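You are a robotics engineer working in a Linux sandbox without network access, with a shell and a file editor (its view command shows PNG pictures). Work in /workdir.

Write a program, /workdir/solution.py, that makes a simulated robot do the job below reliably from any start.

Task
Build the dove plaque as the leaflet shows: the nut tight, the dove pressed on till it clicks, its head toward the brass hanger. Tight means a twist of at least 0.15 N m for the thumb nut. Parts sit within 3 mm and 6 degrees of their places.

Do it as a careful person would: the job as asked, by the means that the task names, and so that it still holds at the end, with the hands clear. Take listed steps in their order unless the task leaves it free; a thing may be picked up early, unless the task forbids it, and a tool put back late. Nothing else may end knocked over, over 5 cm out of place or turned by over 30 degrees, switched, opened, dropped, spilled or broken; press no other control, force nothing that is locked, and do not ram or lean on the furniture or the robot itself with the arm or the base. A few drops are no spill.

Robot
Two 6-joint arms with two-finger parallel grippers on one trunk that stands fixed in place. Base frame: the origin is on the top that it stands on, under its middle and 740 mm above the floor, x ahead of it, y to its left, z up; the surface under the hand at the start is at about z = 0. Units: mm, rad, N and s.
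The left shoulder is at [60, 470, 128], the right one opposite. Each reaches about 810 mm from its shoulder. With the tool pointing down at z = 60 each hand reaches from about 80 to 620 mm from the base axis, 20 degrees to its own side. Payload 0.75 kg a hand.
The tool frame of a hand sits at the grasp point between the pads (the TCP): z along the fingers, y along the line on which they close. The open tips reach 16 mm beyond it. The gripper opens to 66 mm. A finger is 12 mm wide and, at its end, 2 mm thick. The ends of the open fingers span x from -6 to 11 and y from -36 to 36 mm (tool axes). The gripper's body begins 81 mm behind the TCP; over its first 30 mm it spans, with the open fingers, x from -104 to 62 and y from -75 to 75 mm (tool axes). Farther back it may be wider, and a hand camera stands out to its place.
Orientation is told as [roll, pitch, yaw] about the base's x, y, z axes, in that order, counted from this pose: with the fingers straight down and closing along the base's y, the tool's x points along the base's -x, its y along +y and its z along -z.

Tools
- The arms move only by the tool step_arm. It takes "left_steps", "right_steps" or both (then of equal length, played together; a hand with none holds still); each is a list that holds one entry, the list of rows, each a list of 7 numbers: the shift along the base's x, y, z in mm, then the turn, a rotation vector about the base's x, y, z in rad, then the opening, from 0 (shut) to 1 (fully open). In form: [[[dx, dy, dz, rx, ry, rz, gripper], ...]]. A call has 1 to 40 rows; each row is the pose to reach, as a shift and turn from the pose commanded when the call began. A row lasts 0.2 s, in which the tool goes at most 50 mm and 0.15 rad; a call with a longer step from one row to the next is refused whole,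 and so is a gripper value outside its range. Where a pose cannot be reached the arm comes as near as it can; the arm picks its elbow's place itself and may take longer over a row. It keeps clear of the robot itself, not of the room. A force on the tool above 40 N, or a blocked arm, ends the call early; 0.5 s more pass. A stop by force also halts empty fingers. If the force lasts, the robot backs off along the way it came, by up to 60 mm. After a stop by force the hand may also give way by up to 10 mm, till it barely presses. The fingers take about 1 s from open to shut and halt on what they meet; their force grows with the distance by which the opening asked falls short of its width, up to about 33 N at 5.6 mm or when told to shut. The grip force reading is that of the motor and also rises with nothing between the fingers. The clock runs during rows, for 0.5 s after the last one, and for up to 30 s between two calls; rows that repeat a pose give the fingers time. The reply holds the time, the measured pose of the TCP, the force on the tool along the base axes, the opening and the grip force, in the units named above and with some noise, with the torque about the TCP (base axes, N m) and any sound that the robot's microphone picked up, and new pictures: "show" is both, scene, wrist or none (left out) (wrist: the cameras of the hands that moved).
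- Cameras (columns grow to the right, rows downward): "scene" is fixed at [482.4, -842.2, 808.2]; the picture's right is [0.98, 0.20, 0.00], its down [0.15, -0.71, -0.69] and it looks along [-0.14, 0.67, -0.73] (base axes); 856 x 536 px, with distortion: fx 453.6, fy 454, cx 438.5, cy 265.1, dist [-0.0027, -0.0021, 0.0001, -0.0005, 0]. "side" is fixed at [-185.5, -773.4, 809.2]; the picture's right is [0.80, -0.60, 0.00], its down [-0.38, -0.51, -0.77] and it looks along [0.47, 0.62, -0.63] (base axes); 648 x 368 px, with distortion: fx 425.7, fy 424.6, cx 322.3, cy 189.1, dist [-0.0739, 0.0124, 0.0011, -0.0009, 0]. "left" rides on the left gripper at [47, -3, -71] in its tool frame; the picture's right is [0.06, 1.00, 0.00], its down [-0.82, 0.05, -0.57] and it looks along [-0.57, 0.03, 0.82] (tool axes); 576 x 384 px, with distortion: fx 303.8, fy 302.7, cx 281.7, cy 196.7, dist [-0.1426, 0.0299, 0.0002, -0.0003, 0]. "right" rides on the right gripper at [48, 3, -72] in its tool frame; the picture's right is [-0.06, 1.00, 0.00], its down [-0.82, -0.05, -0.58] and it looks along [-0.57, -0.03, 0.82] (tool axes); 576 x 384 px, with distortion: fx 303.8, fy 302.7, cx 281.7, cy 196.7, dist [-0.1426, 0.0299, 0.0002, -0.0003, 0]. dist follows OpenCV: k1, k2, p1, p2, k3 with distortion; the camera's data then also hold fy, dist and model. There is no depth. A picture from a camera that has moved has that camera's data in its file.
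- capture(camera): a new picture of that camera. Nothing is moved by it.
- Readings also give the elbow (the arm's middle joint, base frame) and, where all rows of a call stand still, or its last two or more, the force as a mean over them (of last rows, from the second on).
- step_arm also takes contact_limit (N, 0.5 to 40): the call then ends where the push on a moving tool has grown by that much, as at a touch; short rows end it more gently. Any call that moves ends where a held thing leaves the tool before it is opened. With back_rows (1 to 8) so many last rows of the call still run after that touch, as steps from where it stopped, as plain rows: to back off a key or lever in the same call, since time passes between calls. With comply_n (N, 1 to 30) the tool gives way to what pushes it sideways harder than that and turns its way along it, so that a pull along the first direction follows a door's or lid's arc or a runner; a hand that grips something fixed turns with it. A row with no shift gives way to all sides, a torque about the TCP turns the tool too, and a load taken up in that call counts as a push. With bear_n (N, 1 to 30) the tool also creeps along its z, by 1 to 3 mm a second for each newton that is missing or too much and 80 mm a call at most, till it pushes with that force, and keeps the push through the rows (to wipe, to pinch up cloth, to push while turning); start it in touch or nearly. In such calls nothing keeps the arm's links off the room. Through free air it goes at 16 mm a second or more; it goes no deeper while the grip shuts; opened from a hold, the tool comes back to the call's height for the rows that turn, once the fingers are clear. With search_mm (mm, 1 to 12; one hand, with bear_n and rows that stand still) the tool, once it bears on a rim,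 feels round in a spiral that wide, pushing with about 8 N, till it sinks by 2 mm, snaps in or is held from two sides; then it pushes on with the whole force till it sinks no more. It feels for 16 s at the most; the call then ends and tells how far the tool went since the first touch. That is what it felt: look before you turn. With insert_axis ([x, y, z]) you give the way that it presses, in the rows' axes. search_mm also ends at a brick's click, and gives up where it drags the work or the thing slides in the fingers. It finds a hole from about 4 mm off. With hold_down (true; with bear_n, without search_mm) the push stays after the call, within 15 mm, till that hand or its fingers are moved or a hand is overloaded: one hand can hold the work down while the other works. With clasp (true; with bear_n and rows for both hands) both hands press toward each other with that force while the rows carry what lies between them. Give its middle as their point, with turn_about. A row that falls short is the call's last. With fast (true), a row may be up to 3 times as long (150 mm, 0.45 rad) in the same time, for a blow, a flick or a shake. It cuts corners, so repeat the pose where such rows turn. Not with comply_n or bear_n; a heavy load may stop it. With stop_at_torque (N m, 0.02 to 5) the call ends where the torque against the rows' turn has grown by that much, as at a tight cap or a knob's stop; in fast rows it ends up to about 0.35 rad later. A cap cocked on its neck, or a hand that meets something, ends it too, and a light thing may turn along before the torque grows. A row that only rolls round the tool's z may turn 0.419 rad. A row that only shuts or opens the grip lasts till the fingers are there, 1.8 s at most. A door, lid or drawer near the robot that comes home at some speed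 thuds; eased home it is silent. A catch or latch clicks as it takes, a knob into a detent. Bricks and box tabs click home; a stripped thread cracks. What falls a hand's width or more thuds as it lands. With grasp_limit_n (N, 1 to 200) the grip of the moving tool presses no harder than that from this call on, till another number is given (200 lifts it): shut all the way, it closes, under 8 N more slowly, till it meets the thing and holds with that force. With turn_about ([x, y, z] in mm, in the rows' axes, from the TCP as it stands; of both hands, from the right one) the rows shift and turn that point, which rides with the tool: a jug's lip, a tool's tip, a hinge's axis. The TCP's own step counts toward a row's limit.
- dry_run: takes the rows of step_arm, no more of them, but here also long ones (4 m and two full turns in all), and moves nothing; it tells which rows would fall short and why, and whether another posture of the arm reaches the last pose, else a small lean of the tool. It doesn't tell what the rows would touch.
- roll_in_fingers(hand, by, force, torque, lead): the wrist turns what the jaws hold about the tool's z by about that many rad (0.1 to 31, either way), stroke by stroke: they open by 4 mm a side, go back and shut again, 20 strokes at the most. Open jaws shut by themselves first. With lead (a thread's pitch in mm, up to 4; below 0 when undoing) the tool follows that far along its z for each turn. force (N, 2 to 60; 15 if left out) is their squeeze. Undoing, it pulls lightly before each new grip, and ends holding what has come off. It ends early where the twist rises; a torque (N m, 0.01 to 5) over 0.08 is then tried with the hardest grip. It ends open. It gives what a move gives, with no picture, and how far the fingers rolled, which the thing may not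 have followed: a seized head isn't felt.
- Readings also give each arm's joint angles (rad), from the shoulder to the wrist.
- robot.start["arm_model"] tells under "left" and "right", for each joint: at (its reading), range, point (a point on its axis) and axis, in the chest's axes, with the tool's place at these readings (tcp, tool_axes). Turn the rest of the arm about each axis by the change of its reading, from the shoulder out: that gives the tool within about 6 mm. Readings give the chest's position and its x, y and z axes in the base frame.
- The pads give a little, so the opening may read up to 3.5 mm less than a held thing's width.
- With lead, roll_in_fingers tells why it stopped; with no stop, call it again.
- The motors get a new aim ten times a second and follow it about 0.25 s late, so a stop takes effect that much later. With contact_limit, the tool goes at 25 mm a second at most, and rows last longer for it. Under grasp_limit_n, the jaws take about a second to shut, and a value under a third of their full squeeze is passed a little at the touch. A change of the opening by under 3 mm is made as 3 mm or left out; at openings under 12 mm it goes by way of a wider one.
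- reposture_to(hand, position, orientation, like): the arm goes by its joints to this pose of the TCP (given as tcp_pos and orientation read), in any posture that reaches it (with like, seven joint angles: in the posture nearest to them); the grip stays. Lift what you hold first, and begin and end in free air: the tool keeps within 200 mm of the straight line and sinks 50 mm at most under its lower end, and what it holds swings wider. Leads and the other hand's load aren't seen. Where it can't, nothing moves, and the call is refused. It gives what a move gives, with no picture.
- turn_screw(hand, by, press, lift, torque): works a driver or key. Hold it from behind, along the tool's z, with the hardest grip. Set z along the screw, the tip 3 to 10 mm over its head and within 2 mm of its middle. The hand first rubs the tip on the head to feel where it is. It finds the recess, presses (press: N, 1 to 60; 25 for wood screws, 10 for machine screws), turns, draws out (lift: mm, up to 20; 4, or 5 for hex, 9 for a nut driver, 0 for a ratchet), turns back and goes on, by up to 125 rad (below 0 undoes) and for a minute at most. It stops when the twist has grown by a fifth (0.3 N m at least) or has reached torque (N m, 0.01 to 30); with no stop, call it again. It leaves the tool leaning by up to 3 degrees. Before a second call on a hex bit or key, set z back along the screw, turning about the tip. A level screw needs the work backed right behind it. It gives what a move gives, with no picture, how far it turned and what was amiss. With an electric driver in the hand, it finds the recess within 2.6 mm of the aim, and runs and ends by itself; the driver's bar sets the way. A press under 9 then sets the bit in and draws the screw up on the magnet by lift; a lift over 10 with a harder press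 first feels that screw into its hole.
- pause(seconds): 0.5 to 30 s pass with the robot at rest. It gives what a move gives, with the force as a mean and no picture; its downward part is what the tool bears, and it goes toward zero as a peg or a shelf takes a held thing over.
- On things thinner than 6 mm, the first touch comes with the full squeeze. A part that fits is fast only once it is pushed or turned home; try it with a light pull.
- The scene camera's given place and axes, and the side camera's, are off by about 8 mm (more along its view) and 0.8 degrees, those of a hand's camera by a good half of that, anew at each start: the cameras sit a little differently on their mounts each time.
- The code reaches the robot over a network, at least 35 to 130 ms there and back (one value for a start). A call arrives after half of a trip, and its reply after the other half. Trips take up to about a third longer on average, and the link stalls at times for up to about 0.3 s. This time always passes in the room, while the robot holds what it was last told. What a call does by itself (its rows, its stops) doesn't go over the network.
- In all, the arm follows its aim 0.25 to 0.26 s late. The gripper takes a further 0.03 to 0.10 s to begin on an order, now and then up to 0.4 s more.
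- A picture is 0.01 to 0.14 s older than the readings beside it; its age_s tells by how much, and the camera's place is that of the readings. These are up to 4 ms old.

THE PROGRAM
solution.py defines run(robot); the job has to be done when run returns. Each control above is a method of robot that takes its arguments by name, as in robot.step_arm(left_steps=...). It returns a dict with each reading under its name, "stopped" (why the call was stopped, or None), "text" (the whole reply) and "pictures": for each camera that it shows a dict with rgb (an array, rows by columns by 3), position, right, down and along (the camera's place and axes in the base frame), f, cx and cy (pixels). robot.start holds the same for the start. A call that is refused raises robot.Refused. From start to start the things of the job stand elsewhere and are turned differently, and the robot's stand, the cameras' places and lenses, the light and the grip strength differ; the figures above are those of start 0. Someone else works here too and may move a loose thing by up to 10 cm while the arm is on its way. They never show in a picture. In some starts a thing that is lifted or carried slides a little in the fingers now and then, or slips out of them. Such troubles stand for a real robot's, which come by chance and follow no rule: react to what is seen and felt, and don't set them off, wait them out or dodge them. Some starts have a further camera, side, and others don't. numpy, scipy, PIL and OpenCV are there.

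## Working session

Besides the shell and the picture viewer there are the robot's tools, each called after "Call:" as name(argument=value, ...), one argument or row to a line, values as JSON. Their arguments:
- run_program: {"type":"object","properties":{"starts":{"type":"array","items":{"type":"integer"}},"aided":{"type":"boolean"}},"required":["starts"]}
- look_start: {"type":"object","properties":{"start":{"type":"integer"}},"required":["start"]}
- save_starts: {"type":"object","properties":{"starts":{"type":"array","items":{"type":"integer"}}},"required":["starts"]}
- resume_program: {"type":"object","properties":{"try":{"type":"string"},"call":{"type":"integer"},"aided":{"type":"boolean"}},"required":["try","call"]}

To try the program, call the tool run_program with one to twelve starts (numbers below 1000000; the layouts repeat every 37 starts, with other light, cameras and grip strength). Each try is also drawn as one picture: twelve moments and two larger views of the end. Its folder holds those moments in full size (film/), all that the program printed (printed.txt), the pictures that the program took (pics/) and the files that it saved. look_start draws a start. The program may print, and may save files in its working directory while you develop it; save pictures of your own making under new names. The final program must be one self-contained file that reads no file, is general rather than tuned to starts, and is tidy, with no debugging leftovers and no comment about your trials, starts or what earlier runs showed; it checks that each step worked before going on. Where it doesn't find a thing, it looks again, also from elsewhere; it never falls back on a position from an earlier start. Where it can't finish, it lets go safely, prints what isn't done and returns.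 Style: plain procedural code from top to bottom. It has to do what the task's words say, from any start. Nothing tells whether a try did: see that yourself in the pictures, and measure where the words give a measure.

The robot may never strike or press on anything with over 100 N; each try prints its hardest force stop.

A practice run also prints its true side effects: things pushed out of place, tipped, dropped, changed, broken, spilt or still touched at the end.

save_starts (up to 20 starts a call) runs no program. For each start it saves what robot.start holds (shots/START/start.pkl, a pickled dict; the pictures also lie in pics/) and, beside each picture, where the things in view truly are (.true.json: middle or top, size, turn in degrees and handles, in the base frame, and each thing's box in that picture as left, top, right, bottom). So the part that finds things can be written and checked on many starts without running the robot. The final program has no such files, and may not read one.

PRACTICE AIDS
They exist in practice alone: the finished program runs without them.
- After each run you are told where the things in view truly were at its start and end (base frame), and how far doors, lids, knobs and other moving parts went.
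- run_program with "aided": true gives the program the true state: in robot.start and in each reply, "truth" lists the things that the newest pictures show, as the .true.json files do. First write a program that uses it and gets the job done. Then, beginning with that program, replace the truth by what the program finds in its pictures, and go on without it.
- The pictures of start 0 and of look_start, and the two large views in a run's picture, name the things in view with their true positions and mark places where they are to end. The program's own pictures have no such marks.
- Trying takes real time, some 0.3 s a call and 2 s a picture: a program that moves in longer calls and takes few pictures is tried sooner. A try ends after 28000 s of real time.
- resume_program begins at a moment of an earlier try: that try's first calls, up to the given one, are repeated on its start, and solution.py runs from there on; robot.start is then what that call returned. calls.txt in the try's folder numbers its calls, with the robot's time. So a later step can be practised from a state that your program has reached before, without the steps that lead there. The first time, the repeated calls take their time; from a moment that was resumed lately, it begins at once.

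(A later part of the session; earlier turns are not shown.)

```bash
cd /workdir && cat src/60_room* src/70_find*
```

```text
# ---------------------------------------------------------------- where an arm can go
# Between two places an arm rises, draws in to a ring round its own foot, where nothing tall
# stands, swings round there and reaches out again.

TRAVEL_HEIGHT = 105.0
RING = 250.0
POLE_RADIUS, POLE_FOOT_RADIUS = 33.0, 52.0
# What the robot stands on, as circles (x, y, radius): the pole's foot, and each arm's foot with the box behind it.
ROBOT_FEET = np.array([(0, 0, POLE_FOOT_RADIUS), (60, 470, 100), (-60, 470, 80), (60, -470, 100), (-60, -470, 80)])
LEAFLET_SLOPE, LEAFLET_HEIGHT, LEAFLET_TO_WALL = np.radians(30), 275.0, 200.0
# The hand as balls in tool axes, each as (x, y, z, radius).
HAND_BALLS = np.array([(3, 0, 0, 24), (0, 22, -45, 27), (0, -22, -45, 27), (0, 45, -100, 32), (0, -45, -100, 32),
                       (38, 0, -85, 27), (-40, 0, -110, 35), (-78, 0, -100, 29), (-78, 0, -130, 30),
                       (0, 0, -150, 48), (0, 0, -200, 40)], float)


def inward(arm):
    """The way round, 1 or -1, in which the arm swings from straight ahead toward the middle."""
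    return -np.sign(SHOULDER[arm.hand][1])


def heading(arm, place):
    """The direction from the arm's shoulder to a place."""
    way = place[:2] - SHOULDER[arm.hand][:2]
    return np.arctan2(way[1], way[0])


def polar(arm, bearing, reach, z):
    """The pose at this bearing and reach from the arm's shoulder, its x pointing outward."""
    return flat(*SHOULDER[arm.hand][:2], bearing) @ pose((reach, 0, z))


def outward(arm, frame):
    """The level direction away from the arm's shoulder at a pose."""
    return polar(arm, heading(arm, frame[:3, 3]), 0, 0)[:3, 0]


def leaflet_gap(table, points):
    """How far points are from the leaflet and from the wall behind it."""
    if table.leaflet is None:
        return np.full(len(points), np.inf)
    x, y, z = carry(inv(table.leaflet), points).T
    front = z * np.sin(LEAFLET_SLOPE) - x * np.cos(LEAFLET_SLOPE)
    return np.minimum(np.max([front, abs(y) - table.leaflet_width / 2, z - LEAFLET_HEIGHT], axis=0), LEAFLET_TO_WALL - x)


def can_take(arm, table, tool, spare=0.0):
    """Whether the joints can give the tool this pose, clear of the trunk's pole, the leaflet and the wall."""
    joints = aim(arm, tool)
    if (joints < JOINT_LOW + spare).any() or (joints > JOINT_HIGH - spare).any():
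        return False
    centres, radii = carry(tool, HAND_BALLS[:, :3]), HAND_BALLS[:, 3] + 100 * spare
    pole_gap = norm(centres[:, :2], axis=1) - np.where(centres[:, 2] < 60, POLE_FOOT_RADIUS, POLE_RADIUS)
    forearm = np.linspace(SHOULDER[arm.hand][:2], centres[-1, :2], 30)
    wrist = carry(inv(polar(arm, heading(arm, tool[:3, 3]), 0, 0)), centres[-1])
    return bool((np.minimum(pole_gap, leaflet_gap(table, centres)) > radii).all()
                and norm(forearm, axis=1).min() > POLE_RADIUS + 35 and wrist[0] > 80)


def line(arm, joints, shift):
    """The readings along a straight shift of the tool from where it is at these readings, drawn in where that is too far."""
    start, count = true_tool(arm, joints), int(norm(shift) / 60) + 1
    stations = []
    for share in np.arange(1, count + 1) / count:
        tool = shifted(start, np.multiply(shift, share))
        while aim(arm, tool)[2] < JOINT_LOW[2]:
            tool = shifted(tool, -2 * outward(arm, tool))
        stations.append(np.clip(joints + wrap(aim(arm, tool) - joints), JOINT_LOW, JOINT_HIGH))
    return stations


def way_up(arm, joints):
    rise = TRAVEL_HEIGHT - true_tool(arm, joints)[2, 3]
    return [joints] + (line(arm, joints, (0, 0, rise)) if rise > 8 else [])


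def way_in(arm, joints):
    middle = true_tool(arm, joints) @ pose((0, 0, -100))
    return line(arm, joints, polar(arm, heading(arm, middle[:3, 3]), RING, middle[2, 3])[:3, 3] - middle[:3, 3])


def route(arm, table, joints):
    """The readings along a safe way to these."""
    up, down = way_up(arm, arm.joints), way_up(arm, joints)
    direct = [true_tool(arm, between) for between in np.linspace(up[-1], down[-1], 11)]
    near = apart(direct[0], direct[-1]) < 160 or max(reach_of(arm, tool) for tool in direct) < RING + 40
    if not (near and all(can_take(arm, table, tool) for tool in direct[1:-1])):
        up, down = up + way_in(arm, up[-1]), down + way_in(arm, down[-1])
    return up[1:] + down[::-1]


def cramp(arm, tool, opening):
    """About how much nearer to the arm's own foot the tips or the roots of the open fingers come than the robot allows."""
    as_read = tool_pose(arm.hand, aim(arm, tool))
    return max(max(0, least - reach_of(arm, as_read @ pose((x, side * opening / 2, z))))
               for x, z, least in ((3, 16, 124), (-12, -49, 156)) for side in (1, -1))


def clears_itself(arm, table, tool, opening):
    """Whether the robot lets the hand, opened so wide, get to a pose close to its own body with a little room to spare."""
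    if reach_of(arm, tool) > 210 and norm(tool[:2, 3]) > 170:
        return True
    if abs(arm.gap - opening) > 3:
        set_grip(arm, opening)
    stations = [arm.joints] + route(arm, table, aim(arm, shifted(tool, -5 * outward(arm, tool))))
    path = [joints for here, there in zip(stations, stations[1:])
            for joints in np.linspace(here, there, int(abs(there - here).max()) + 2)[1:]]
    return "fall short" not in arm.robot.dry_run(**as_rows(arm, path))["text"]


def park(arm, table):
    rest = polar(arm, 0.6 * inward(arm), 210, 170) @ DOWN
    if apart(arm.tool, rest) > 30 or arm.tool[2, 3] < TRAVEL_HEIGHT:
        move_joints(arm, route(arm, table, aim(arm, rest)))


def travel(arm, table, tool, above=0.0):
    """Takes the hand to a pose, or so far above it, after the other hand has left the middle of the table."""
    if abs(arm.other.tool[1, 3]) < 330:
        park(arm.other, table)
    move_joints(arm, route(arm, table, line(arm, aim(arm, tool), (0, 0, above))[-1]))


def view_pose(arm, table, place, distance, roll, lean):
    """A tool pose from which the camera sees a place clear of the fingers, leaning outward about so much."""
    sight = np.array([-0.27, 0.0, 0.96]) * distance + arm.mount[:3, 3]
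    for extra in np.arange(0, 0.95, 0.1):
        for way in np.radians([0, 180, 45, -45, 90, -90]):
            tilt = pose(turn=(extra * np.sin(way), -lean - extra * np.cos(way), 0))
            tool = pose(place, (0, 0, heading(arm, place))) @ tilt @ DOWN @ flat(0, 0, roll) @ pose(-sight)
            if tool[2, 3] > 110 and can_take(arm, table, tool, 0.1):
                return tool
    return None


def circles(kind, frame):
    """A footprint on the table, as rows of x, y and radius."""
    along, radii = np.array(FOOTPRINTS[kind], float).T
    return np.c_[frame[:2, 3] + np.outer(along, frame[:2, 0]), radii]


def gap_between(first, second):
    return (norm(first[:, None, :2] - second[:, :2], axis=2) - first[:, 2:] - second[:, 2]).min()


def in_the_way(things, footprint, gap):
    """The things that come nearer to a footprint than that."""
    return [thing for thing in things if gap_between(footprint, circles(thing.kind, thing.frame)) < gap]


def has_room(table, footprint, gap):
    """Whether a footprint lies on the table top, that far from its edge, the leaflet and the robot's feet."""
    edge = [cv2.pointPolygonTest(table.outline, (float(x), float(y)), True) for x, y, _ in footprint]
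    room = np.minimum(edge, leaflet_gap(table, footprint * (1, 1, 0))) - footprint[:, 2]
    return min(room.min(), gap_between(footprint, ROBOT_FEET)) > gap


# ---------------------------------------------------------------- finding the things

SURVEY_CENTRE, SURVEY_RADIUS = (300, 0), 700
RAYS = ("long ray", "short ray")


def plate_scene(table, frame=np.eye(4)):
    """The plate at a pose, with what has been put on it."""
    return [(MODELS["plate"], frame)] + [(MODELS[thing.kind], frame @ thing.seat) for thing in table.fitted]


def fit_plate(shot, table, frame, spread, reaches, others=()):
    """Fits the plate by its own edges and, once the disc hides its teeth, by those of the plainer things on it."""
    scene = plate_scene(table, frame)
    helpers = [number for number, thing in enumerate(table.fitted, 1) if thing.kind != "long ray" and len(table.fitted) > 12]
    return fit_thing([shot], scene + list(others), [0] + helpers, leash(spread), reaches, riders=range(len(scene)))


def stripes_agree(shot, frame):
    """Whether the stripes that should be white at this pose of the plate are paler than the others."""
    points = [[carry(flat(0, 0, k * SLOT_ANGLE), (r, 0, PLATE_TOP)) for r in range(63, 90, 3)] for k in range(12)]
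    pixels = pixels_of(shot, frame, points)
    maps = colour_maps(shot)
    shown = 1 - sample(np.maximum(maps[FINGER], maps[BLUE]), pixels, outside=1) + 1e-6
    paleness = sample(shot.rgb[..., 2] / (shot.rgb[..., 0] + 5), pixels)
    return np.average(paleness[::2], weights=shown[::2]) >= np.average(paleness[1::2], weights=shown[1::2])


def see_plate(shot, table, others=(), rough=False):
    """Fits the plate in a shot, searching round its last place if need be. Its yaw is told within a sixth of a turn."""
    spread = [30, 30, 30, 0.1, 0.1, 0.1] if rough else [10, 10, 3, 0.01, 0.01, 0.1]

    def fits():
        if not rough:
            yield fit_plate(shot, table, table.plate, spread, (7, 5, 3, 1.5), others)
        yaws = yaw_of(table.plate) + np.radians(np.arange(-15, 15, 3))
        for _, frame in search([shot], plate_scene(table), BLUE, PLATE_TOP, table.plate[:2, 3], 130, yaws, 2, (0, 12))[:3]:
            if not stripes_agree(shot, frame):
                frame = frame @ flat(0, 0, np.copysign(SLOT_ANGLE, yaw_of(inv(frame) @ table.plate)))
            yield fit_plate(shot, table, frame, spread, (7, 7, 7, 5, 3, 1.5), others)

    passable = []
    for fit in fits():
        if fit.count > 60 and fit.share > (0.7 if rough else 0.55):
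            passable.append(fit)
            if fit.share > 0.75:
                break
    return max(passable, key=lambda fit: fit.share, default=None)


def watch_plate(shot, table, others=()):
    """Notes where a shot shows the plate; gives its pose with the height and tilt that the arm's errors lend it."""
    fit = see_plate(shot, table, others=others)
    if fit is None:
        raise Lost("the back plate is not where it was")
    print("  plate", shot.n, "share %.2f n %d" % (fit.share, fit.count), six(inv(table.plate) @ fit.frame) * K6)  # DEV
    table.plate = levelled(fit.frame)
    return fit.frame


def plate_views(arm, table):
    """Looks at the plate from many sides; gives the readings and the fit of each view."""
    views = []
    for roll, distance, lean in ((-2.4, 260, 0), (-1.2, 380, 0.55), (0, 430, 0.55), (1.2, 380, 0.55), (2.9, 400, 1.1),
                                 (2.4, 240, 0), (0, 260, 0)):
        tool = view_pose(arm, table, table.plate[:3, 3], distance, roll, lean)
        if tool is not None:
            travel(arm, table, tool)
            shot = look(arm)
            fit = see_plate(shot, table, rough=True)
            if fit:
                table.plate = levelled(fit.frame)
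                views.append((arm, shot.joints, altered(fit, frame=inv(shot.camera) @ fit.frame)))
    return views


def corrected(arm, values):
    """An arm's stand, joint errors and camera mount, changed by 17 numbers."""
    stand = pose(SHOULDER[arm.hand] + values[12:15], (*values[15:17], 0)) @ pose(-SHOULDER[arm.hand])
    return stand, values[:6], arm.mount @ from_six(values[6:12])


def calibrate(arms, table):
    """Finds how each arm's readings are off from views of the plate, which lies level on the table."""
    views = [view for arm in arms for view in plate_views(arm, table)]
    slack = np.diag([0.3 ** 2] * 3 + [0.0015 ** 2] * 3)
    weights = [np.linalg.cholesky(inv(0.5 * inv(fit.information + 1e-6 * np.eye(6)) + slack)).T for _, _, fit in views]
    own = [0.025, 0.015, 0.015, 0.04, 0.03, 0.04] + [0.8] * 3 + [0.006] * 3 + [4, 4, 3, 0.006, 0.006]
    spread = np.array(own + own + [50, 50, 0.2])

    def misses(scaled):
        values = scaled * spread
        plate = table.plate @ flat(*values[34:])
        changes = {arm.hand: corrected(arm, part) for arm, part in zip(arms, values[:34].reshape(2, 17))}
        result = [scaled]
        for (arm, joints, fit), weight in zip(views, weights):
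            stand, errors, mount = changes[arm.hand]
            result.append(weight @ six(inv(stand @ tool_pose(arm.hand, joints + errors) @ mount @ fit.frame) @ plate))
        return np.concatenate(result)

    solution = least_squares(misses, np.zeros(len(spread)))
    values = solution.x * spread
    print("calibration", len(views), "cost %.1f" % solution.cost, norm(solution.fun[37:].reshape(-1, 6), axis=1))  # DEV
    if solution.cost > 12 * len(views) or min(sum(view[0] is arm for view in views) for arm in arms) < 4:
        raise Mishap("the views of the plate do not agree")
    table.plate, table.calibrated = table.plate @ flat(*values[34:]), True
    for arm, part in zip(arms, values[:34].reshape(2, 17)):
        arm.stand, arm.errors, arm.mount = corrected(arm, part)
        take_readings(arm, arm.reply)


# For each kind of loose thing: how many there are, its tone, the height of its face and in how many turns it is sought.
KINDS = {"long ray": (6, GOLD, 10, 48), "short ray": (6, WHITE, 10, 40), "disc": (1, RED, 5, 1), "nut": (1, GOLD, 8, 1),
         "dove": (1, WHITE, 7, 40)}
LYING = leash([10, 10, 1, 0.005, 0.005, 0.2])


def best_views(shots, kind, frame):
    """The shots that show a place best, three at most."""
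    outline = np.insert(MODELS[kind][0].corners, 2, 8, axis=1)
    shown = [1 - sample(colour_maps(shot)[FINGER], pixels_of(shot, frame, [outline]), 1).mean() for shot in shots]
    merit = np.array([share ** 3 * sharpness(shot, frame[:3, 3]) for shot, share in zip(shots, shown)])
    return [shots[index] for index in np.argsort(-merit)[:3] if merit[index] >= 0.3 * merit.max()]


def likely_places(shots, kind, centre, radius, step, height=0):
    """Where the shots have the tone and about the shape of a thing that lies at that height, as (score, pose)."""
    _, tone, z, turns = KINDS[kind]
    yaws = np.arange(turns) * 2 * np.pi / turns
    places = search(shots, [(MODELS[kind], np.eye(4))], tone, z + height, centre, radius, yaws, step, (3, 12))
    return [(score, raised(frame, height)) for score, frame in places]


def sightings(shots, kind):
    """Where things of a kind seem to lie flat on the table, each with a merit of 1 at best."""
    for score, frame in likely_places(shots, kind, SURVEY_CENTRE, SURVEY_RADIUS, 3)[:3 * KINDS[kind][0] + 5]:
        fits = [fit_part([shot], [], kind, frame, LYING) for shot in best_views(shots, kind, frame)]
        yield Record(kind=kind, frame=max(fits, key=lambda fit: fit.count).frame,
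                     merit=(score + np.mean([fit.share for fit in fits])) / 2)


def middle_of(kind):
    return np.array([np.mean(FOOTPRINTS[kind], axis=0)[0], 0, 0])


def height_of(thing):
    return carry(thing.frame, middle_of(thing.kind))[2]


def unexplained(shots, table, kind, sought=None):
    """The shots with the tone of a kind only where something shows that no known thing but the sought one accounts for.

    Known things that may look like that kind count as mostly hiding what lies on them.
    """
    tone = KINDS[kind][1]
    scene = plate_scene(table, table.plate) + [(MODELS[thing.kind], thing.frame) for thing in table.loose if thing is not sought]
    scene += [(MODELS["hanger"][:1], table.plate @ flat(0, 0, k * SLOT_ANGLE)) for k in range(0, 12, 2)]
    result = []
    for shot in shots:
        maps, (labels, tones, _) = colour_maps(shot), render(shot, scene)
        alike, covered = (cv2.dilate(mask.astype(np.float32), np.ones((5, 5)))
                          for mask in (np.isin(tones[labels], (tone, GOLD, WHITE)), labels > 0))
        toned = yellowness(shot) ** 2 if tone == GOLD else maps[tone]
        anything = np.maximum(maps[tone], maps[NOT_TABLE] - maps[FINGER] - maps[BLUE] - maps[RED])
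        result.append(altered(shot, maps={**maps, tone: np.where(covered, toned, anything) * (1 - alike),
                                          FINGER: np.maximum(maps[FINGER], 0.7 * alike)}))
    return result


def fit_askew(shots, kind, frame):
    """Fits a thing that the first shot shows about at a pose, but that may lie on others or, if a ray, on its edge."""
    middle = middle_of(kind) + (0, 0, KINDS[kind][2])
    sight = shots[0].camera[:3, 3] - carry(frame, middle)
    guesses = [shifted(frame, sight / sight[2] * (z - carry(frame, middle_of(kind))[2])) for z in (0, 10, 20, 30)]
    on_edge = [levelled(guess, guess[2, 3] - 10) @ pose((0, 6 * side, 6.4), (0, -0.07, 0)) @ pose(turn=(side * np.pi / 2, 0, 0))
               for guess in guesses[1:] for side in (1, -1) if kind in RAYS]
    fit = max((fit_part(shots, [], kind, guess, leash([4, 4, 4, 0.05, 0.1, 0.1], middle), (12, 8, 5, 3, 1.5))
               for guess in guesses[:3] + on_edge), key=lambda fit: fit.share * min(fit.count, 60))
    toned, shown = np.hstack([np.array([shot.maps[KINDS[kind][1]], 1 - shot.maps[FINGER]])
                              [:, render(shot, [(MODELS[kind], fit.frame)])[0] > 1] for shot in shots]).sum(axis=1)
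    print("  askew", kind, shots[0].n, "share %.2f n %d tilt %.2f toned %.2f" % (fit.share, fit.count, tilt_of(fit.frame), toned / (shown + 1)), carry(fit.frame, middle_of(kind) + (0, 0, 6)), truth_near(fit.frame))  # DEV
    if tilt_of(fit.frame) > 1.2:
        axis = fit.frame @ pose((0, 0, RAY_HEIGHT / 2))
        fit.frame = levelled(axis, carry(axis, middle_of(kind))[2] - 11)
    return Record(kind=kind, frame=fit.frame, merit=fit.share * (fit.count > 30 and toned > (1.08 - fit.share) * shown))


def stray_places(shots, table, kind, centre, radius, step):
    """The places on the table where the shots show something unexplained that may be of this kind, the likeliest first."""
    return [frame for score, frame in likely_places(shots, kind, centre, radius, step, 6)
            if score > 0.25 and has_room(table, circles(kind, frame), -3)]


def find_stray(shots, table, kind, place):
    """Seeks a thing in any posture round a place, in what close shots from several sides leave unexplained."""
    found = []
    for first in range(len(shots)):
        if all(thing.merit < 0.85 for thing in found):
            ordered = shots[first:] + shots[:first]
            tried = [fit_askew(ordered, kind, frame) for frame in stray_places(ordered[:1], table, kind, place[:2, 3], 140, 2)[:4]]
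            found += [thing for thing in tried if thing.merit > 0.6 and height_of(thing) > -5]
    return max(found, key=lambda thing: thing.merit, default=None)


def opened(mask, width):
    return cv2.morphologyEx(mask, cv2.MORPH_OPEN, cv2.getStructuringElement(cv2.MORPH_ELLIPSE, (width, width)))


def front_edge(points):
    """The straight edge of an outline that faces the robot, as a pose at its middle and its length."""
    def line_at(yaw):
        depths = turned(points, -yaw)[:, 0]
        fronts = depths.min() + np.arange(0, 140, 2)
        counts = (abs(depths - fronts[:, None]) < 4).sum(axis=1)
        return counts.max(), yaw, fronts[counts.argmax()]

    _, yaw, front = max(line_at(yaw) for yaw in np.radians(np.arange(-60, 60, 0.5)))
    depths, along = turned(points, -yaw).T
    along = along[abs(depths - front - 20) < 20]
    return flat(0, 0, yaw) @ pose((front, (along.min() + along.max()) / 2, 0)), np.ptp(along)


def map_table(shots, table):
    """Finds the table top's outline, and the leaflet as the largest thing on it beside the plate."""
    half, step = SURVEY_RADIUS // 4, 4
    corner = np.array(SURVEY_CENTRE) - half * step

    def largest(mask):
        patches = cv2.findContours(mask, cv2.RETR_EXTERNAL, cv2.CHAIN_APPROX_NONE)[0]
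        if not patches:
            raise Mishap("the table top and the leaflet were not made out")
        return max(patches, key=cv2.contourArea)

    bare = opened((cv2.medianBlur(overhead(shots, TABLE, SURVEY_CENTRE, half, step, 0)[0], 3) > 0.4).astype(np.uint8), 5)
    hull = cv2.convexHull(largest(bare))
    table.outline = (hull * step + corner).astype(np.float32)
    fill(bare, (ellipse(120, 120) + table.plate[:2, 3] - corner) / step, 1)
    covered = opened(cv2.fillConvexPoly(np.zeros_like(bare), hull, 1) & (1 - bare), 19)
    table.leaflet, table.leaflet_width = front_edge(largest(covered)[:, 0] * step + corner)


def still_to_fit(table, kind):
    return KINDS[kind][0] - sum(thing.kind == kind for thing in table.fitted)


def on_plate(table):
    return [Record(kind=thing.kind, frame=table.plate @ thing.seat) for thing in table.fitted]


def missing(table, loose):
    """The kinds of which fewer are loose than are still to be fitted."""
    return [kind for kind in KINDS if sum(thing.kind == kind for thing in loose) < still_to_fit(table, kind)]


def list_loose(shots, table):
    """The clear sightings on the table top that do not overlap, no more of a kind than are still to be fitted.

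    Long rays have the first claim, since part of one looks much like a short ray.
    """
    built, loose = [Record(kind="plate", frame=table.plate)] + on_plate(table), []
    found = [thing for kind in missing(table, []) for thing in sightings(shots, kind) if thing.merit > 0.8]
    for thing in sorted(found, key=lambda thing: -thing.merit - 0.1 * (thing.kind == "long ray")):
        footprint = circles(thing.kind, thing.frame)
        if (thing.kind in missing(table, loose) and has_room(table, footprint, -10)
                and not in_the_way(loose + built, footprint, -7)):
            loose.append(thing)
    return loose


def look_round(arm, table):
    """Shots of the arm's side of the table from high by its own foot; each survey takes them from other places."""
    turn = 0.3 * np.sin(2.0 * table.surveys)
    views = [(bearing, 1.0) for bearing in (0.0, 0.55, 1.1, 1.6)] + [(bearing, 0.55) for bearing in (1.7, 0.9, 0.2)]
    shots = []
    arm.grip = 1.0
    for bearing, lean in views:
        tool = polar(arm, inward(arm) * (bearing + turn), 275, 310) @ pose(turn=(0, -lean, 0)) @ DOWN @ flat(0, 0, 2.85)
        if can_take(arm, table, tool):
            travel(arm, table, tool)
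            shots.append(look(arm))
    return shots


def look_closely(arms, table, place):
    """Shots of a place from three sides."""
    arm = min(arms, key=lambda arm: reach_of(arm, place))
    for roll_angle in (-1.8, 0, 1.8):
        tool = view_pose(arm, table, levelled(place)[:3, 3], 300, roll_angle, 0)
        if tool is not None:
            travel(arm, table, tool)
            yield look(arm)


def seek_strays(arms, table, shots, kind):
    """Goes to look at what the shots leave unexplained, and then at the plate, while something of a kind is missing."""
    places = []
    for frame in stray_places(unexplained(shots, table, kind), table, kind, SURVEY_CENTRE, SURVEY_RADIUS, 3):
        if all(apart(frame @ pose(middle_of(kind)), place) > 70 for place in places):
            places.append(frame @ pose(middle_of(kind)))
    for place in places[:4] + [table.plate]:
        if kind in missing(table, table.loose):
            close = list(look_closely(arms, table, place))
            while strays := list(filter(None, (find_stray(unexplained(close, table, other), table, other, place)
                                               for other in missing(table, table.loose)))):
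                table.loose.append(max(strays, key=lambda thing: thing.merit))


def survey(arms, table):
    """Looks over the whole table for the plate and for all that is still to be fitted."""
    shots = [shot for arm in arms for shot in look_round(arm, table)]
    table.surveys += 1
    places = search(shots, plate_scene(table), BLUE, PLATE_TOP, SURVEY_CENTRE, 400, [yaw_of(table.plate)], 4, (40, 70))
    if not places:
        raise Mishap("the back plate was not found")
    table.plate = places[0][1]
    if table.calibrated:
        watch_plate(best_views(shots, "plate", table.plate)[0], table)
    else:
        calibrate(arms, table)
        for shot in shots:
            shot.camera = true_tool(shot.arm, shot.joints) @ shot.arm.mount
    map_table(shots, table)
    table.loose = list_loose(shots, table)
    print("survey", [(t.kind[:4], round(float(t.merit), 2)) for t in table.loose], six(table.leaflet), missing(table, table.loose))  # DEV
    for kind in missing(table, table.loose):
        seek_strays(arms, table, shots, kind)
    table.known = True
```

```bash
cd /workdir && cat src/80_hands*
```

```text
# ---------------------------------------------------------------- taking things and laying them down

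FINGERTIPS = np.array([3.0, 0.0, 16.0])
ANY_TURN = [(turn, 0, 0.0) for turn in np.arange(16) * np.pi / 8]
RAY_TURNS = [(turn, 0, abs(turn)) for turn in (0, 0.14, -0.14, 0.4, -0.4, 0.7, -0.7)]
RAY_TURNS += [(0, 25, 1.2), (0, -25, 1.2), (np.pi, 0, 1.2), (np.pi, 25, 1.4), (np.pi, -25, 1.4)]
# How each kind is taken: where the fingertips go, in its axes; how wide it is there; how wide the fingers
# open for it; and the hand's turns about the upright, each with a shift along the thing and what speaks against it.
GRIPS = {
    "long ray": Record(spot=(47, 0, 2), width=18.5, opening=35, turns=RAY_TURNS),
    "short ray": Record(spot=(34, 0, 2), width=15.5, opening=32, turns=RAY_TURNS),
    "disc": Record(spot=(0, 0, 9), width=38, opening=56, turns=ANY_TURN),
    "nut": Record(spot=(0, 0, 2), width=27.5, opening=44, turns=ANY_TURN),
    "dove": Record(spot=(0, 0, 6.3), width=22, opening=38, turns=[(np.pi, 0, 0.0), (0, 0, 0.3)]),
    "plate": Record(spot=(0, 0, 26), width=6, opening=34, turns=ANY_TURN),
}


def upright_grasp(kind):
    return pose(GRIPS[kind].spot) @ DOWN @ pose(-FINGERTIPS)


def grasps(kind):
    """The tool poses in which a thing can be taken, in its axes, each with what speaks against it."""
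    grip = GRIPS[kind]
    for turn, along, cost in grip.turns:
        for pitch in (0, 0.15, -0.15, 0.3, -0.3, 0.5, -0.5, 0.7, -0.7):
            for sideways in (0, 0.15, -0.15, 0.3, -0.3) if grip.turns is not ANY_TURN else (0,):
                rise = 5 * abs(np.sin(pitch)) + (grip.opening / 2 - 2) * abs(np.sin(sideways))
                upright = shifted(pose(grip.spot, (0, 0, turn)), (along, 0, rise)) @ DOWN
                yield (cost + (1 + abs(pitch) + 2 * abs(sideways)) * bool(pitch or sideways),
                       upright @ pose(turn=(sideways, 0, 0)) @ pose(turn=(0, pitch, 0)) @ pose(-FINGERTIPS))


def crowding(table, thing, tool):
    """By how much other loose things reach into the room that the fingers need beside a thing."""
    places = [(3, side * (GRIPS[thing.kind].width / 2 + 4), 10) for side in (1, -1)]
    fingers = np.c_[carry(tool, places)[:, :2], (5, 5)]
    return -min([0] + [gap_between(fingers, circles(other.kind, other.frame)) for other in table.loose
                       if other is not thing and height_of(other) > height_of(thing) - 5])


def draw_out(arm, table, thing):
    """Draws a thing away from the arm's own foot, with the fingertips resting lightly on it."""
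    middle = thing.frame @ pose(middle_of(thing.kind))
    over = polar(arm, heading(arm, middle[:3, 3]), reach_of(arm, middle), max(part.top for part in MODELS[thing.kind]) + 20)
    tool = over @ pose(turn=(0, 0.9, 0)) @ DOWN @ pose(-FINGERTIPS)
    arm.grip = 0.05
    travel(arm, table, shifted(tool, over[:3, :3] @ (60, 0, 40)))
    move(arm, tool, step=8)
    for distances in ([0] * 40, [0] * 16 + list(range(3, 70, 3))):
        rows = [np.r_[out * over[:3, 0], 0, 0, 0, arm.grip].tolist() for out in distances]
        take_readings(arm, arm.robot.step_arm(**{arm.hand + "_steps": [rows]}, bear_n=3, insert_axis=[0, 0, -1]))
    note_stop(arm)


def plan_grasp(arms, table, thing, suits):
    """The best arm and grasp for a thing among those that suit its purpose; if it lies too cramped, it is drawn out."""
    opening, choices = GRIPS[thing.kind].opening + 8, []
    for cost, grasp in grasps(thing.kind):
        tool = thing.frame @ grasp
        for arm in arms:
            if reach_of(arm, tool) < 760 and can_take(arm, table, tool, 0.02) and suits(arm, grasp):
                effort = reach_of(arm, tool) / 2000 + abs(aim(arm, tool)[5]) / 30 + 0.2 * cramp(arm, tool, opening)
                choices.append((cost + effort + 0.35 * crowding(table, thing, tool), arm, grasp))
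    for _, arm, grasp in sorted(choices, key=lambda choice: choice[0])[:25]:
        if clears_itself(arm, table, thing.frame @ grasp, opening):
            return arm, grasp
    for arm in arms:
        if reach_of(arm, thing.frame) < 240:
            draw_out(arm, table, thing)
    raise Lost(f"the {thing.kind} cannot be reached")


def look_across(arm, table):
    """Another shot of what is under the hand, with the camera swung round to one side."""
    for angle in np.outer((1.4, 0.9, 0.5), (-1, 1)).ravel() * np.copysign(1, arm.joints[5]):
        way = np.linspace(arm.joints, arm.joints + (0, 0, 0, 0, 0, angle), 5)[1:]
        if abs(way[-1][5]) < JOINT_HIGH[5] and all(can_take(arm, table, true_tool(arm, joints)) for joints in way):
            move_joints(arm, [way[-1]])
            break
    return look(arm)


def see_thing(arm, table, thing):
    """Finds a loose thing from close above, where it lay or near by; gives the shot."""
    shot = look(arm)
    fit = fit_part([shot], [], thing.kind, thing.frame, LYING, (10, 6, 3, 1.5))
    print("  see", thing.kind, shot.n, "share %.2f n %d" % (fit.share, fit.count), six(inv(thing.frame) @ fit.frame) * K6)  # DEV
    if fit.share > 0.8 and fit.count > 25 and height_of(thing) < 3:
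        thing.frame = fit.frame
        return shot
    shots = unexplained([shot, look_across(arm, table)], table, thing.kind, thing)
    seen = fit_askew(shots, thing.kind, thing.frame)
    if seen.merit < 0.7:
        seen = find_stray(shots, table, thing.kind, thing.frame) or seen
    if seen.merit < 0.6:
        raise Lost(f"the {thing.kind} is not where it was")
    thing.frame = seen.frame if height_of(seen) > 3 else levelled(seen.frame)
    return shot


def shoulder_to(arm, height, point):
    """The tool's pose if the shoulder alone turned till a point in tool axes is at that height."""
    joints = arm.joints.copy()
    for _ in range(3):
        place = true_tool(arm, joints) @ pose(point)
        joints[1] += (place[2, 3] - height) / reach_of(arm, place)
    return true_tool(arm, joints)


def reach_down(arm, tool):
    """Goes down to a pose, after the joints have settled by the shoulder alone, but straight where its arc is too flat."""
    if reach_of(arm, tool) < 260:
        move(arm, raised(tool, 20))
        if apart(arm.tool, tool) > 1.5:
            settle(arm, aim(arm, raised(tool, arm.tool[2, 3] - tool[2, 3])))
        move(arm, raised(tool, 6), step=6)
    else:
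        move_joints(arm, [aim(arm, tool) - (0, 20 / reach_of(arm, tool), 0, 0, 0, 0)])
        for _ in range(3):
            if apart(shoulder_to(arm, tool[2, 3], (0, 0, 0)), tool) > 1.5:
                hover(arm, tool, 20)
    left = lower(arm, arm.tool[2, 3] - tool[2, 3], 4)
    print("  down", arm.tool[:3, 3] - tool[:3, 3], "reach %.0f" % reach_of(arm, tool), bearing_down(arm))  # DEV
    if left > 2.5 or apart(arm.tool, tool) > 6:
        raise Lost("the fingers did not get down round the thing")


def is_holding(arm):
    return arm.held is not None and arm.gap > GRIPS[arm.held.kind].width / 2


def close_on(arm, thing, grasp):
    """Lowers the open fingers round a thing and shuts them, which draws it into their middle.

    A ray that stands on its edge is noted as held half turned over, so that it falls flat when it is laid down.
    """
    grip = GRIPS[thing.kind]
    reach_down(arm, thing.frame @ grasp)
    set_grip(arm, 0)
    print("  gap", arm.gap, arm.tool[:3, 3] - (thing.frame @ grasp)[:3, 3])  # DEV
    if abs(arm.gap - grip.width + 0.5) > (8 if thing.kind in RAYS else 3):
        raise Lost(f"the fingers did not shut on the {thing.kind}")
    spot = inv(arm.tool) @ thing.frame @ pose(grip.spot)
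    upright = pose(spot[:3, 3] * (1, 0, 1), (0, np.arctan2(-spot[0, 2], -spot[2, 2]), 0)) @ DOWN
    turn = yaw_of(inv(upright) @ spot)
    turn = turn if grip.turns is ANY_TURN else np.pi * round(turn / np.pi)
    arm.held, arm.hold = thing, upright @ flat(0, 0, turn) @ inv(pose(grip.spot))
    if thing.kind in RAYS and arm.gap < RAY_HEIGHT + 0.8 and grasp[0, 3] > grip.spot[0] - 12:
        arm.hold = arm.hold @ pose(turn=(0.75, 0, 0)) @ pose((0, 0, -8))


def see_held(arm, shot, scene):
    """Measures how the thing sits in the fingers, where it may have swivelled or slid; the scene lies behind it."""
    shape = kind = arm.held.kind
    spot = pose(GRIPS[kind].spot) @ pose((0, 0, 4))
    if kind == "long ray":
        shot, scene, shape = altered(shot, rgb=np.dstack([50 * yellowness(shot)] * 3)), [], "long ray's face"
    play = 0.01 if kind == "nut" else 0.06

    def fitted(slide, sag, swivel):
        frame = arm.tool @ arm.hold @ spot @ pose((slide, 0, -sag), (0, swivel, 0)) @ inv(spot)
        return fit_part([shot], scene, shape, frame, leash([3, 1, 0.15, 0.01, play, 0.06], spot[:3, 3]), (16, 12, 6, 3, 2))

    fit = first = fitted(0, 0, 0)
    if fit.share < 0.8:
        other = max((fitted(slide, sag, swivel * play) for slide, sag in ((0, 0), (0, 3), (0, 6), (6, 0), (-6, 0))
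                     for swivel in (0, 2, -2, 4.5, -4.5)), key=lambda fit: fit.share * fit.count)
        fit = other if other.share * other.count > 1.35 * fit.share * fit.count else fit
    print("  held", shot.n, "share %.2f %.2f n %d" % (first.share, fit.share, fit.count), six(inv(arm.tool @ arm.hold @ spot) @ fit.frame @ spot) * K6, arm.gap)  # DEV
    if fit.share < (0.3 if kind == "dove" else 0.45):
        raise Mishap(f"the {kind} has shifted in the fingers")
    arm.hold = inv(arm.tool) @ fit.frame


def between_neighbours(shot, thing, grasp):
    """Shifts a grasp and sets its opening so that each finger comes down where the shot shows bare table."""
    grip = GRIPS[thing.kind]
    skew = abs(np.sin(yaw_of(grasp))) if thing.kind in RAYS else 0
    usual, distances = grip.opening / 2 + 9 * skew, np.arange(0, 40, 0.5)
    allowed = (distances > grip.width / 2 - 3) & (distances < usual + 4)
    places = []
    for side in (1, -1):
        tips = [[(x, side * (distance + 1), 6) for x in range(-3, 12, 2)] for distance in distances]
        taken = sample(colour_maps(shot)[NOT_TABLE], pixels_of(shot, thing.frame @ grasp, tips)).max(axis=1)
        cost = np.minimum(gaussian_filter1d(taken, 5), 0.6) + 0.01 * abs(distances - usual)
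        places.append(distances[allowed][cost[allowed].argmin()])
    print("  fingers", places)  # DEV
    return grasp @ pose((0, (places[0] - places[1]) / 2, 0)), sum(places)


def pick(arm, table, thing, grasp):
    """Looks at a loose thing from above and takes it."""
    planned = thing.frame
    arm.grip = 1.0
    travel(arm, table, thing.frame @ grasp, above=80)
    shot = see_thing(arm, table, thing)
    if GRIPS[thing.kind].turns is ANY_TURN:
        thing.frame = thing.frame @ flat(0, 0, yaw_of(inv(thing.frame) @ planned))
    change = six(inv(planned) @ thing.frame)
    if norm(change[:3]) > 20 or norm(change[3:]) > 0.3 or not can_take(arm, table, thing.frame @ grasp):
        raise Mishap(f"the {thing.kind} lies otherwise than was thought")
    grasp, opening = between_neighbours(shot, thing, grasp)
    arm.grip = min(1.0, opening / 66)
    if abs(arm.joints[5] - shot.joints[5]) > 0.1:
        travel(arm, table, thing.frame @ grasp, above=80)
    close_on(arm, thing, grasp)


def held_height(arm):
    return carry(arm.tool @ arm.hold, GRIPS[arm.held.kind].spot * np.array([1, 1, 0]))[2]


def let_go(arm, wider=10.0):
    """Opens the fingers a little and draws them off."""
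    arm.held = None
    set_grip(arm, arm.gap + wider)
    move_joints(arm, line(arm, arm.joints, -28 * arm.tool[:3, 2]), step=12)


def lay_down(arm, place):
    """Lowers the held thing onto the table at a place and lets it go."""
    move(arm, raised(place @ inv(arm.hold), 4), step=12)
    lower(arm, held_height(arm) - 1, 2)
    arm.held.frame = levelled(arm.tool @ arm.hold)
    let_go(arm)


def free_place(arm, table):
    """A place on the table for the held thing from where it is easily taken again."""
    thing = arm.held
    taken = [other for other in table.loose if other is not thing]
    taken += [Record(kind="plaque", frame=frame) for frame in (table.plate, table.bench)]
    spot = pose(GRIPS[thing.kind].spot * np.array([1, 1, 0]))
    places = [polar(arm, inward(arm) * bearing, reach, 0) @ flat(0, 0, turn) @ inv(spot)
              for bearing in np.arange(-0.4, 1.9, 0.12) for reach in range(230, 540, 35)
              for turn in np.linspace(-2.4, 2.4, 7)]
    now = arm.tool @ arm.hold
    places.sort(key=lambda place: apart(place, now) + 20 * abs(yaw_of(inv(now) @ place)))
    for gap in (30, 15):
        for place in places:
            footprint = circles(thing.kind, place)
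            if (not in_the_way(taken, footprint, gap) and has_room(table, footprint, 2.5 * gap)
                    and can_take(arm, table, place @ inv(arm.hold), 0.1) and norm((place @ spot)[:2, 3]) > 175):
                return place
    raise Mishap(f"there is no room for the {thing.kind}")


def put_aside(arm, table):
    place = free_place(arm, table)
    print("  aside", arm.held.kind, six(place))  # DEV
    travel(arm, table, place @ inv(arm.hold), above=20)
    lay_down(arm, place)


def take(arms, table, thing, suits=lambda arm, grasp: True):
    """Takes a loose thing as well as it can be had; gives the arm that holds it."""
    arm, grasp = plan_grasp(arms, table, thing, suits)
    print("take", thing.kind, arm.hand, six(thing.frame), six(inv(upright_grasp(thing.kind)) @ grasp), "call", arm.robot.calls)  # DEV
    pick(arm, table, thing, grasp)
    return arm
```

```bash
cd /workdir && cat src/85_rays*
```

```text
# ---------------------------------------------------------------- the plate and its rays

RIM = np.array([60.0, 0.0, 0.0])


def slot_seat(number):
    """Where a ray lies on the plate. The even slots are marked white, the odd ones gold."""
    return flat(0, 0, number * SLOT_ANGLE) @ pose((SLOT_END + 0.7, 0, PLATE_TOP))


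def empty_slots(table, kind):
    filled = [thing.slot for thing in table.fitted if thing.kind == kind]
    return [number for number in range(kind == "long ray", 12, 2) if number not in filled]


def slots_in_reach(arm, table, plate, kind, spare=0.0):
    return {number for number in empty_slots(table, kind)
            if can_take(arm, table, raised(plate @ slot_seat(number) @ upright_grasp(kind), 8), spare)}


def nearer_arm(arms, thing):
    return min(arms, key=lambda arm: reach_of(arm, thing.frame @ pose(GRIPS[thing.kind].spot)))


def serves(arms, table, plate, kind, spare=0.0):
    """Whether, with the plate in this pose, there is a slot for each ray of a kind in reach of the arm nearer to it."""
    slots = [slots_in_reach(arm, table, plate, kind, spare) for arm in arms]
    owners = [nearer_arm(arms, thing) for thing in table.loose if thing.kind == kind]
    return (len(slots[0] | slots[1]) == len(empty_slots(table, kind))
            and all(len(own) >= owners.count(arm) for arm, own in zip(arms, slots)))


def choose_bench(arms, table):
    """A pose for the plate between the two arms in which all its rays can be fitted."""
    def cost(plate):
        crowd = len(in_the_way(table.loose, circles("plaque", plate), 12))
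        stretch = max(reach_of(arm, plate) for arm in arms)
        return crowd + stretch / 5 + 2 * abs(yaw_of(inv(table.plate) @ plate))

    plates = sorted((flat(x, y, yaw_of(table.plate) + turn) for x in range(200, 290, 10) for y in range(-30, 31, 10)
                     for turn in np.radians(np.arange(-30, 30, 5))), key=cost)
    for kinds, spare in ((RAYS, 0.13), (RAYS, 0.06), (RAYS[:1] if still_to_fit(table, RAYS[0]) else RAYS[1:], 0.03)):
        for plate in plates:
            if has_room(table, circles("plaque", plate), 5) and all(serves(arms, table, plate, kind, spare) for kind in kinds):
                return plate
    raise Mishap("there is no place where the arms reach all the slots")


def move_plate(arms, table):
    """Takes the plate by its bolt to the bench: over the loose parts while it is empty, else along the table."""
    plate = Record(kind="plate", frame=table.plate)
    arm, grasp = plan_grasp(arms, table, plate, lambda arm, grasp: can_take(arm, table, table.bench @ grasp, 0.02)
                            and abs(aim(arm, table.bench @ grasp)[5] - aim(arm, table.plate @ grasp)[5]) < 2)
    print("move plate", arm.hand, six(table.plate), six(table.bench), "tilt %.2f" % tilt_of(grasp), "call", arm.robot.calls)  # DEV
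    arm.grip = GRIPS["plate"].opening / 66
    travel(arm, table, plate.frame @ grasp, above=70)
    seen = watch_plate(look(arm), table)
    if apart(seen, plate.frame) > 15:
        raise Mishap("the back plate lies otherwise than was thought")
    plate.frame = seen
    close_on(arm, plate, grasp)
    lift = 0 if table.fitted else 32
    way = six(inv(table.plate) @ table.bench)
    stops = [table.plate @ from_six(way * share) for share in np.linspace(0, 1, int(norm(way[:2]) / 40) + 2)]
    move(arm, *[raised(stop, lift) @ inv(arm.hold) for stop in stops], step=6 if table.fitted else 15)
    lay_down(arm, table.bench)
    table.plate, table.inspected = plate.frame, False
    travel(arm, table, plate.frame @ grasp, above=70)
    watch_plate(look(arm), table)


def see_both(arm, table):
    """Measures the plate and the held thing in one shot; gives the plate's pose."""
    if not is_holding(arm):
        raise Lost(f"the {arm.held.kind} has slipped out of the fingers")
    shot = look(arm)
    plate = watch_plate(shot, table, [(MODELS[arm.held.kind], arm.tool @ arm.hold)])
    see_held(arm, shot, plate_scene(table, plate))
    return plate


def held_from(arm, goal):
    """How the held thing lies in the axes of a pose that it is to take."""
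    return six(inv(goal) @ arm.tool @ arm.hold)


def line_up(arm, entry, slack):
    """Settles the arm till sinking would take the held thing to its entry; tells whether it had been near that before."""
    misses = []
    for _ in range(6):
        misses.append(six(inv(entry) @ shoulder_to(arm, entry[2, 3], arm.hold[:3, 3]) @ arm.hold))
        print("  miss", misses[-1] * K6, "height %.1f" % held_from(arm, entry)[2])  # DEV
        if (abs(misses[-1][:2]) < slack).all() and norm(misses[-1][3:]) < 0.025:
            break
        hover(arm, entry @ inv(arm.hold), 12)
    return norm(misses[0][:2]) < 6


def dip_into_slot(arm, table, seat):
    """Lines the held ray's dovetail up over its slot and lowers it slowly, wagging it so that it finds its way in."""
    entry = seat @ pose((0.6, 0, TEETH_TOP - PLATE_TOP - 1.5), (0, -0.015, 0))
    if apart(arm.tool, table.plate @ entry @ inv(arm.hold)) > 12:
        travel(arm, table, table.plate @ entry @ inv(arm.hold), above=18)
    for _ in range(6):
        hover(arm, table.plate @ entry @ inv(arm.hold), 12)
        plate = see_both(arm, table)
        tool = plate @ entry @ inv(arm.hold)
        if not can_take(arm, table, tool) or tilt_of(arm.hold) > 0.18:
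            break
        if apart(tool, arm.tool) > 12:
            travel(arm, table, tool, above=18)
        elif line_up(arm, plate @ entry, (0.7, 0.5)):
            lower(arm, held_from(arm, plate @ entry)[2] - 3.5, 0)
            sink(arm, held_from(arm, plate @ seat)[2], wags=0.04 * np.sin(np.arange(31) * np.pi / 3))
            print("  dipped", held_from(arm, plate @ seat) * K6)  # DEV
            return
    raise Mishap(f"the {arm.held.kind} cannot be put in as it is held")


def push_home(arm, seat, beyond):
    """Pushes the held ray down and against its slot's end, since a long ray that lies farther out tips over the rim."""
    push = (held_from(arm, seat)[0] + beyond) / HAND_LENGTH
    turn_wrist(arm, [(0, push / 2, 0), (0, push, 0)])
    print("  pushed", held_from(arm, seat) * K6)  # DEV
    farthest = min(held_from(arm, seat)[0], -0.7)
    lower(arm, held_from(arm, seat)[2] + 0.5, 2)
    for _ in range(4):
        print("  sunk", held_from(arm, seat) * K6)  # DEV
        if held_from(arm, seat)[0] > farthest + 1.3 - beyond:
            turn_wrist(arm, [(0, 0.003, 0.01), (0, 0.006, -0.01), (0, 0.008, 0)])
    lower(arm, held_from(arm, seat)[2], 1)
    press(arm, 2 * beyond)


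def seat_ray(arm, table, seat):
    """Works the held ray into its slot till it is seen to lie on the slot's floor; lifts it again if it lands on the teeth."""
    for _ in range(3):
        dip_into_slot(arm, table, seat)
        for pushes in range(4):
            goal = see_both(arm, table) @ seat
            off = held_from(arm, goal)
            print("  home" if pushes else "  seen", off * K6, truth_near(arm.tool @ arm.hold))  # DEV
            if pushes and abs(off[1]) < 1 and off[2] < 5.5 and off[4] < 0.06:
                return
            if abs(off[1]) > 0.9 or off[2] > 6.5 or pushes == 3:
                break
            push_home(arm, goal, 2.5 if arm.held.kind == "long ray" else 0.7)
        ease(arm)
        sink(arm, -16)
    raise Mishap(f"the {arm.held.kind} did not go into its slot")


def look_down(arm):
    """A shot with open fingers from straight above where the hand is."""
    arm.grip = 1.0
    move_joints(arm, line(arm, arm.joints, (0, 0, 55)))
    return look(arm)


def note_fitted(table, thing, seat):
    thing.seat = seat
    table.loose.remove(thing)
    table.fitted.append(thing)
    table.inspected = len(table.fitted) not in (6, 12)


def in_plate_axes(shot, table, others=()):
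    """The shot with its camera's pose told in the axes of the plate that it shows."""
    return altered(shot, camera=inv(watch_plate(shot, table, others)) @ shot.camera)


def see_slot(shots, table, number):
    """The ray in a slot, as shots from several sides show it in the plate's axes; None if there is none."""
    kind, seat = RAYS[1 - number % 2], slot_seat(number)
    scene = plate_scene(Record(fitted=[ray for ray in table.fitted if ray.slot != number]))
    fit = max((fit_part(shots, scene, kind, seat @ pose(RIM, (0, tip, 0)) @ pose(-RIM),
                        leash([1, 0.7, 0.1, 0.003, 0.02, 0.03], RIM)) for tip in (0, 0.09, 0.18)), key=lambda fit: fit.share)
    off = six(inv(seat @ pose(RIM)) @ fit.frame @ pose(RIM))
    print("  SLOT", number, shots[0].n, len(shots), "share %.2f n %d" % (fit.share, fit.count), off * K6, truth_near(table.plate @ fit.frame))  # DEV
    if fit.share < 0.55:
        return None
    return Record(kind=kind, slot=number, seat=fit.frame, frame=table.plate @ fit.frame,
                  flat=norm(off[:3]) < 2.8 and off[4] < 0.11)


def check_ray(arm, table, thing, number):
    """Looks from two sides whether a ray lies flat in its slot, and notes it as fitted if so."""
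    expected = [(MODELS[thing.kind], table.plate @ slot_seat(number))]
    shots = [in_plate_axes(shot, table, expected) for shot in (look_down(arm), look_across(arm, table))]
    ray = see_slot(shots, table, number)
    if ray is None:
        raise Lost(f"the {thing.kind} is not in its slot")
    thing.frame, thing.slot = ray.frame, number
    if not ray.flat:
        raise Mishap(f"the {thing.kind} does not lie flat in its slot")
    note_fitted(table, thing, ray.seat)


def busy_arm(arms, table):
    return min(arms, key=lambda arm: apart(arm.tool, table.plate))


def view_plate(arm, table, roll_angle, lean):
    """Goes to look at the whole plate; gives the shot in the plate's axes."""
    tool = view_pose(arm, table, table.plate[:3, 3], 300, roll_angle, lean)
    if tool is None:
        raise Mishap("there is no place from where to look at the plate")
    arm.grip = 1.0
    travel(arm, table, tool)
    return in_plate_axes(look(arm), table)


def inspect_rays(arms, table):
    """Looks at all slots from both sides. A ray that lies flat in one counts as fitted, one that has tipped as loose."""
    shots = [view_plate(arm, table, roll_angle, 0.4)
             for arm in sorted(arms, key=lambda arm: apart(arm.tool, table.plate)) for roll_angle in (1.3, -1.3)]
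    rays = list(filter(None, (see_slot(shots, table, number) for number in range(12))))
    count = len(table.fitted + table.loose)
    table.fitted = [ray for ray in rays if ray.flat]
    table.loose = [thing for thing in table.loose if not in_the_way(rays, circles(thing.kind, thing.frame), -12)]
    table.loose += [ray for ray in rays if not ray.flat]
    table.inspected, table.known = True, len(table.fitted + table.loose) >= count


def fit_ray(arms, table, kind):
    """Does the next thing toward fitting the rays of a kind: clears the bench, brings the plate there or fits a ray."""
    rays = [thing for thing in table.loose if thing.kind == kind]
    if not rays:
        raise Lost(f"a {kind} is missing")
    ready = serves(arms, table, table.plate, kind, 0.02) and has_room(table, circles("plaque", table.plate), 0)
    if ready and (table.fitted or serves(arms, table, table.plate, RAYS[1], 0.04)):
        table.bench = table.plate
    else:
        table.bench = choose_bench(arms, table)
    crowd = in_the_way(table.loose, circles("plaque", table.bench), 0 if table.bench is table.plate else 12)
    if crowd:
        put_aside(take(arms, table, crowd[0]), table)
    elif table.bench is not table.plate:
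        move_plate(arms, table)
    else:
        owners = [nearer_arm(arms, thing) for thing in rays]
        arm = min(owners, key=owners.count)
        thing = min((ray for ray, owner in zip(rays, owners) if owner is arm),
                    key=lambda ray: crowding(table, ray, ray.frame @ upright_grasp(kind)))
        take([arm], table, thing)
        awry = six(arm.hold @ upright_grasp(kind))
        if norm(awry[:3]) > 9 or norm(awry[3:]) > 0.1:
            put_aside(arm, table)
            return
        shared = slots_in_reach(arm.other, table, table.plate, kind, 0.02)
        number = min(slots_in_reach(arm, table, table.plate, kind, 0.02),
                     key=lambda number: (number in shared, reach_of(arm, table.plate @ slot_seat(number))))
        print(" slot", number, "reach %.0f" % reach_of(arm, table.plate @ slot_seat(number) @ upright_grasp(kind)))  # DEV
        seat_ray(arm, table, slot_seat(number))
        ease(arm)
        let_go(arm, 8)
        check_ray(arm, table, thing, number)
```

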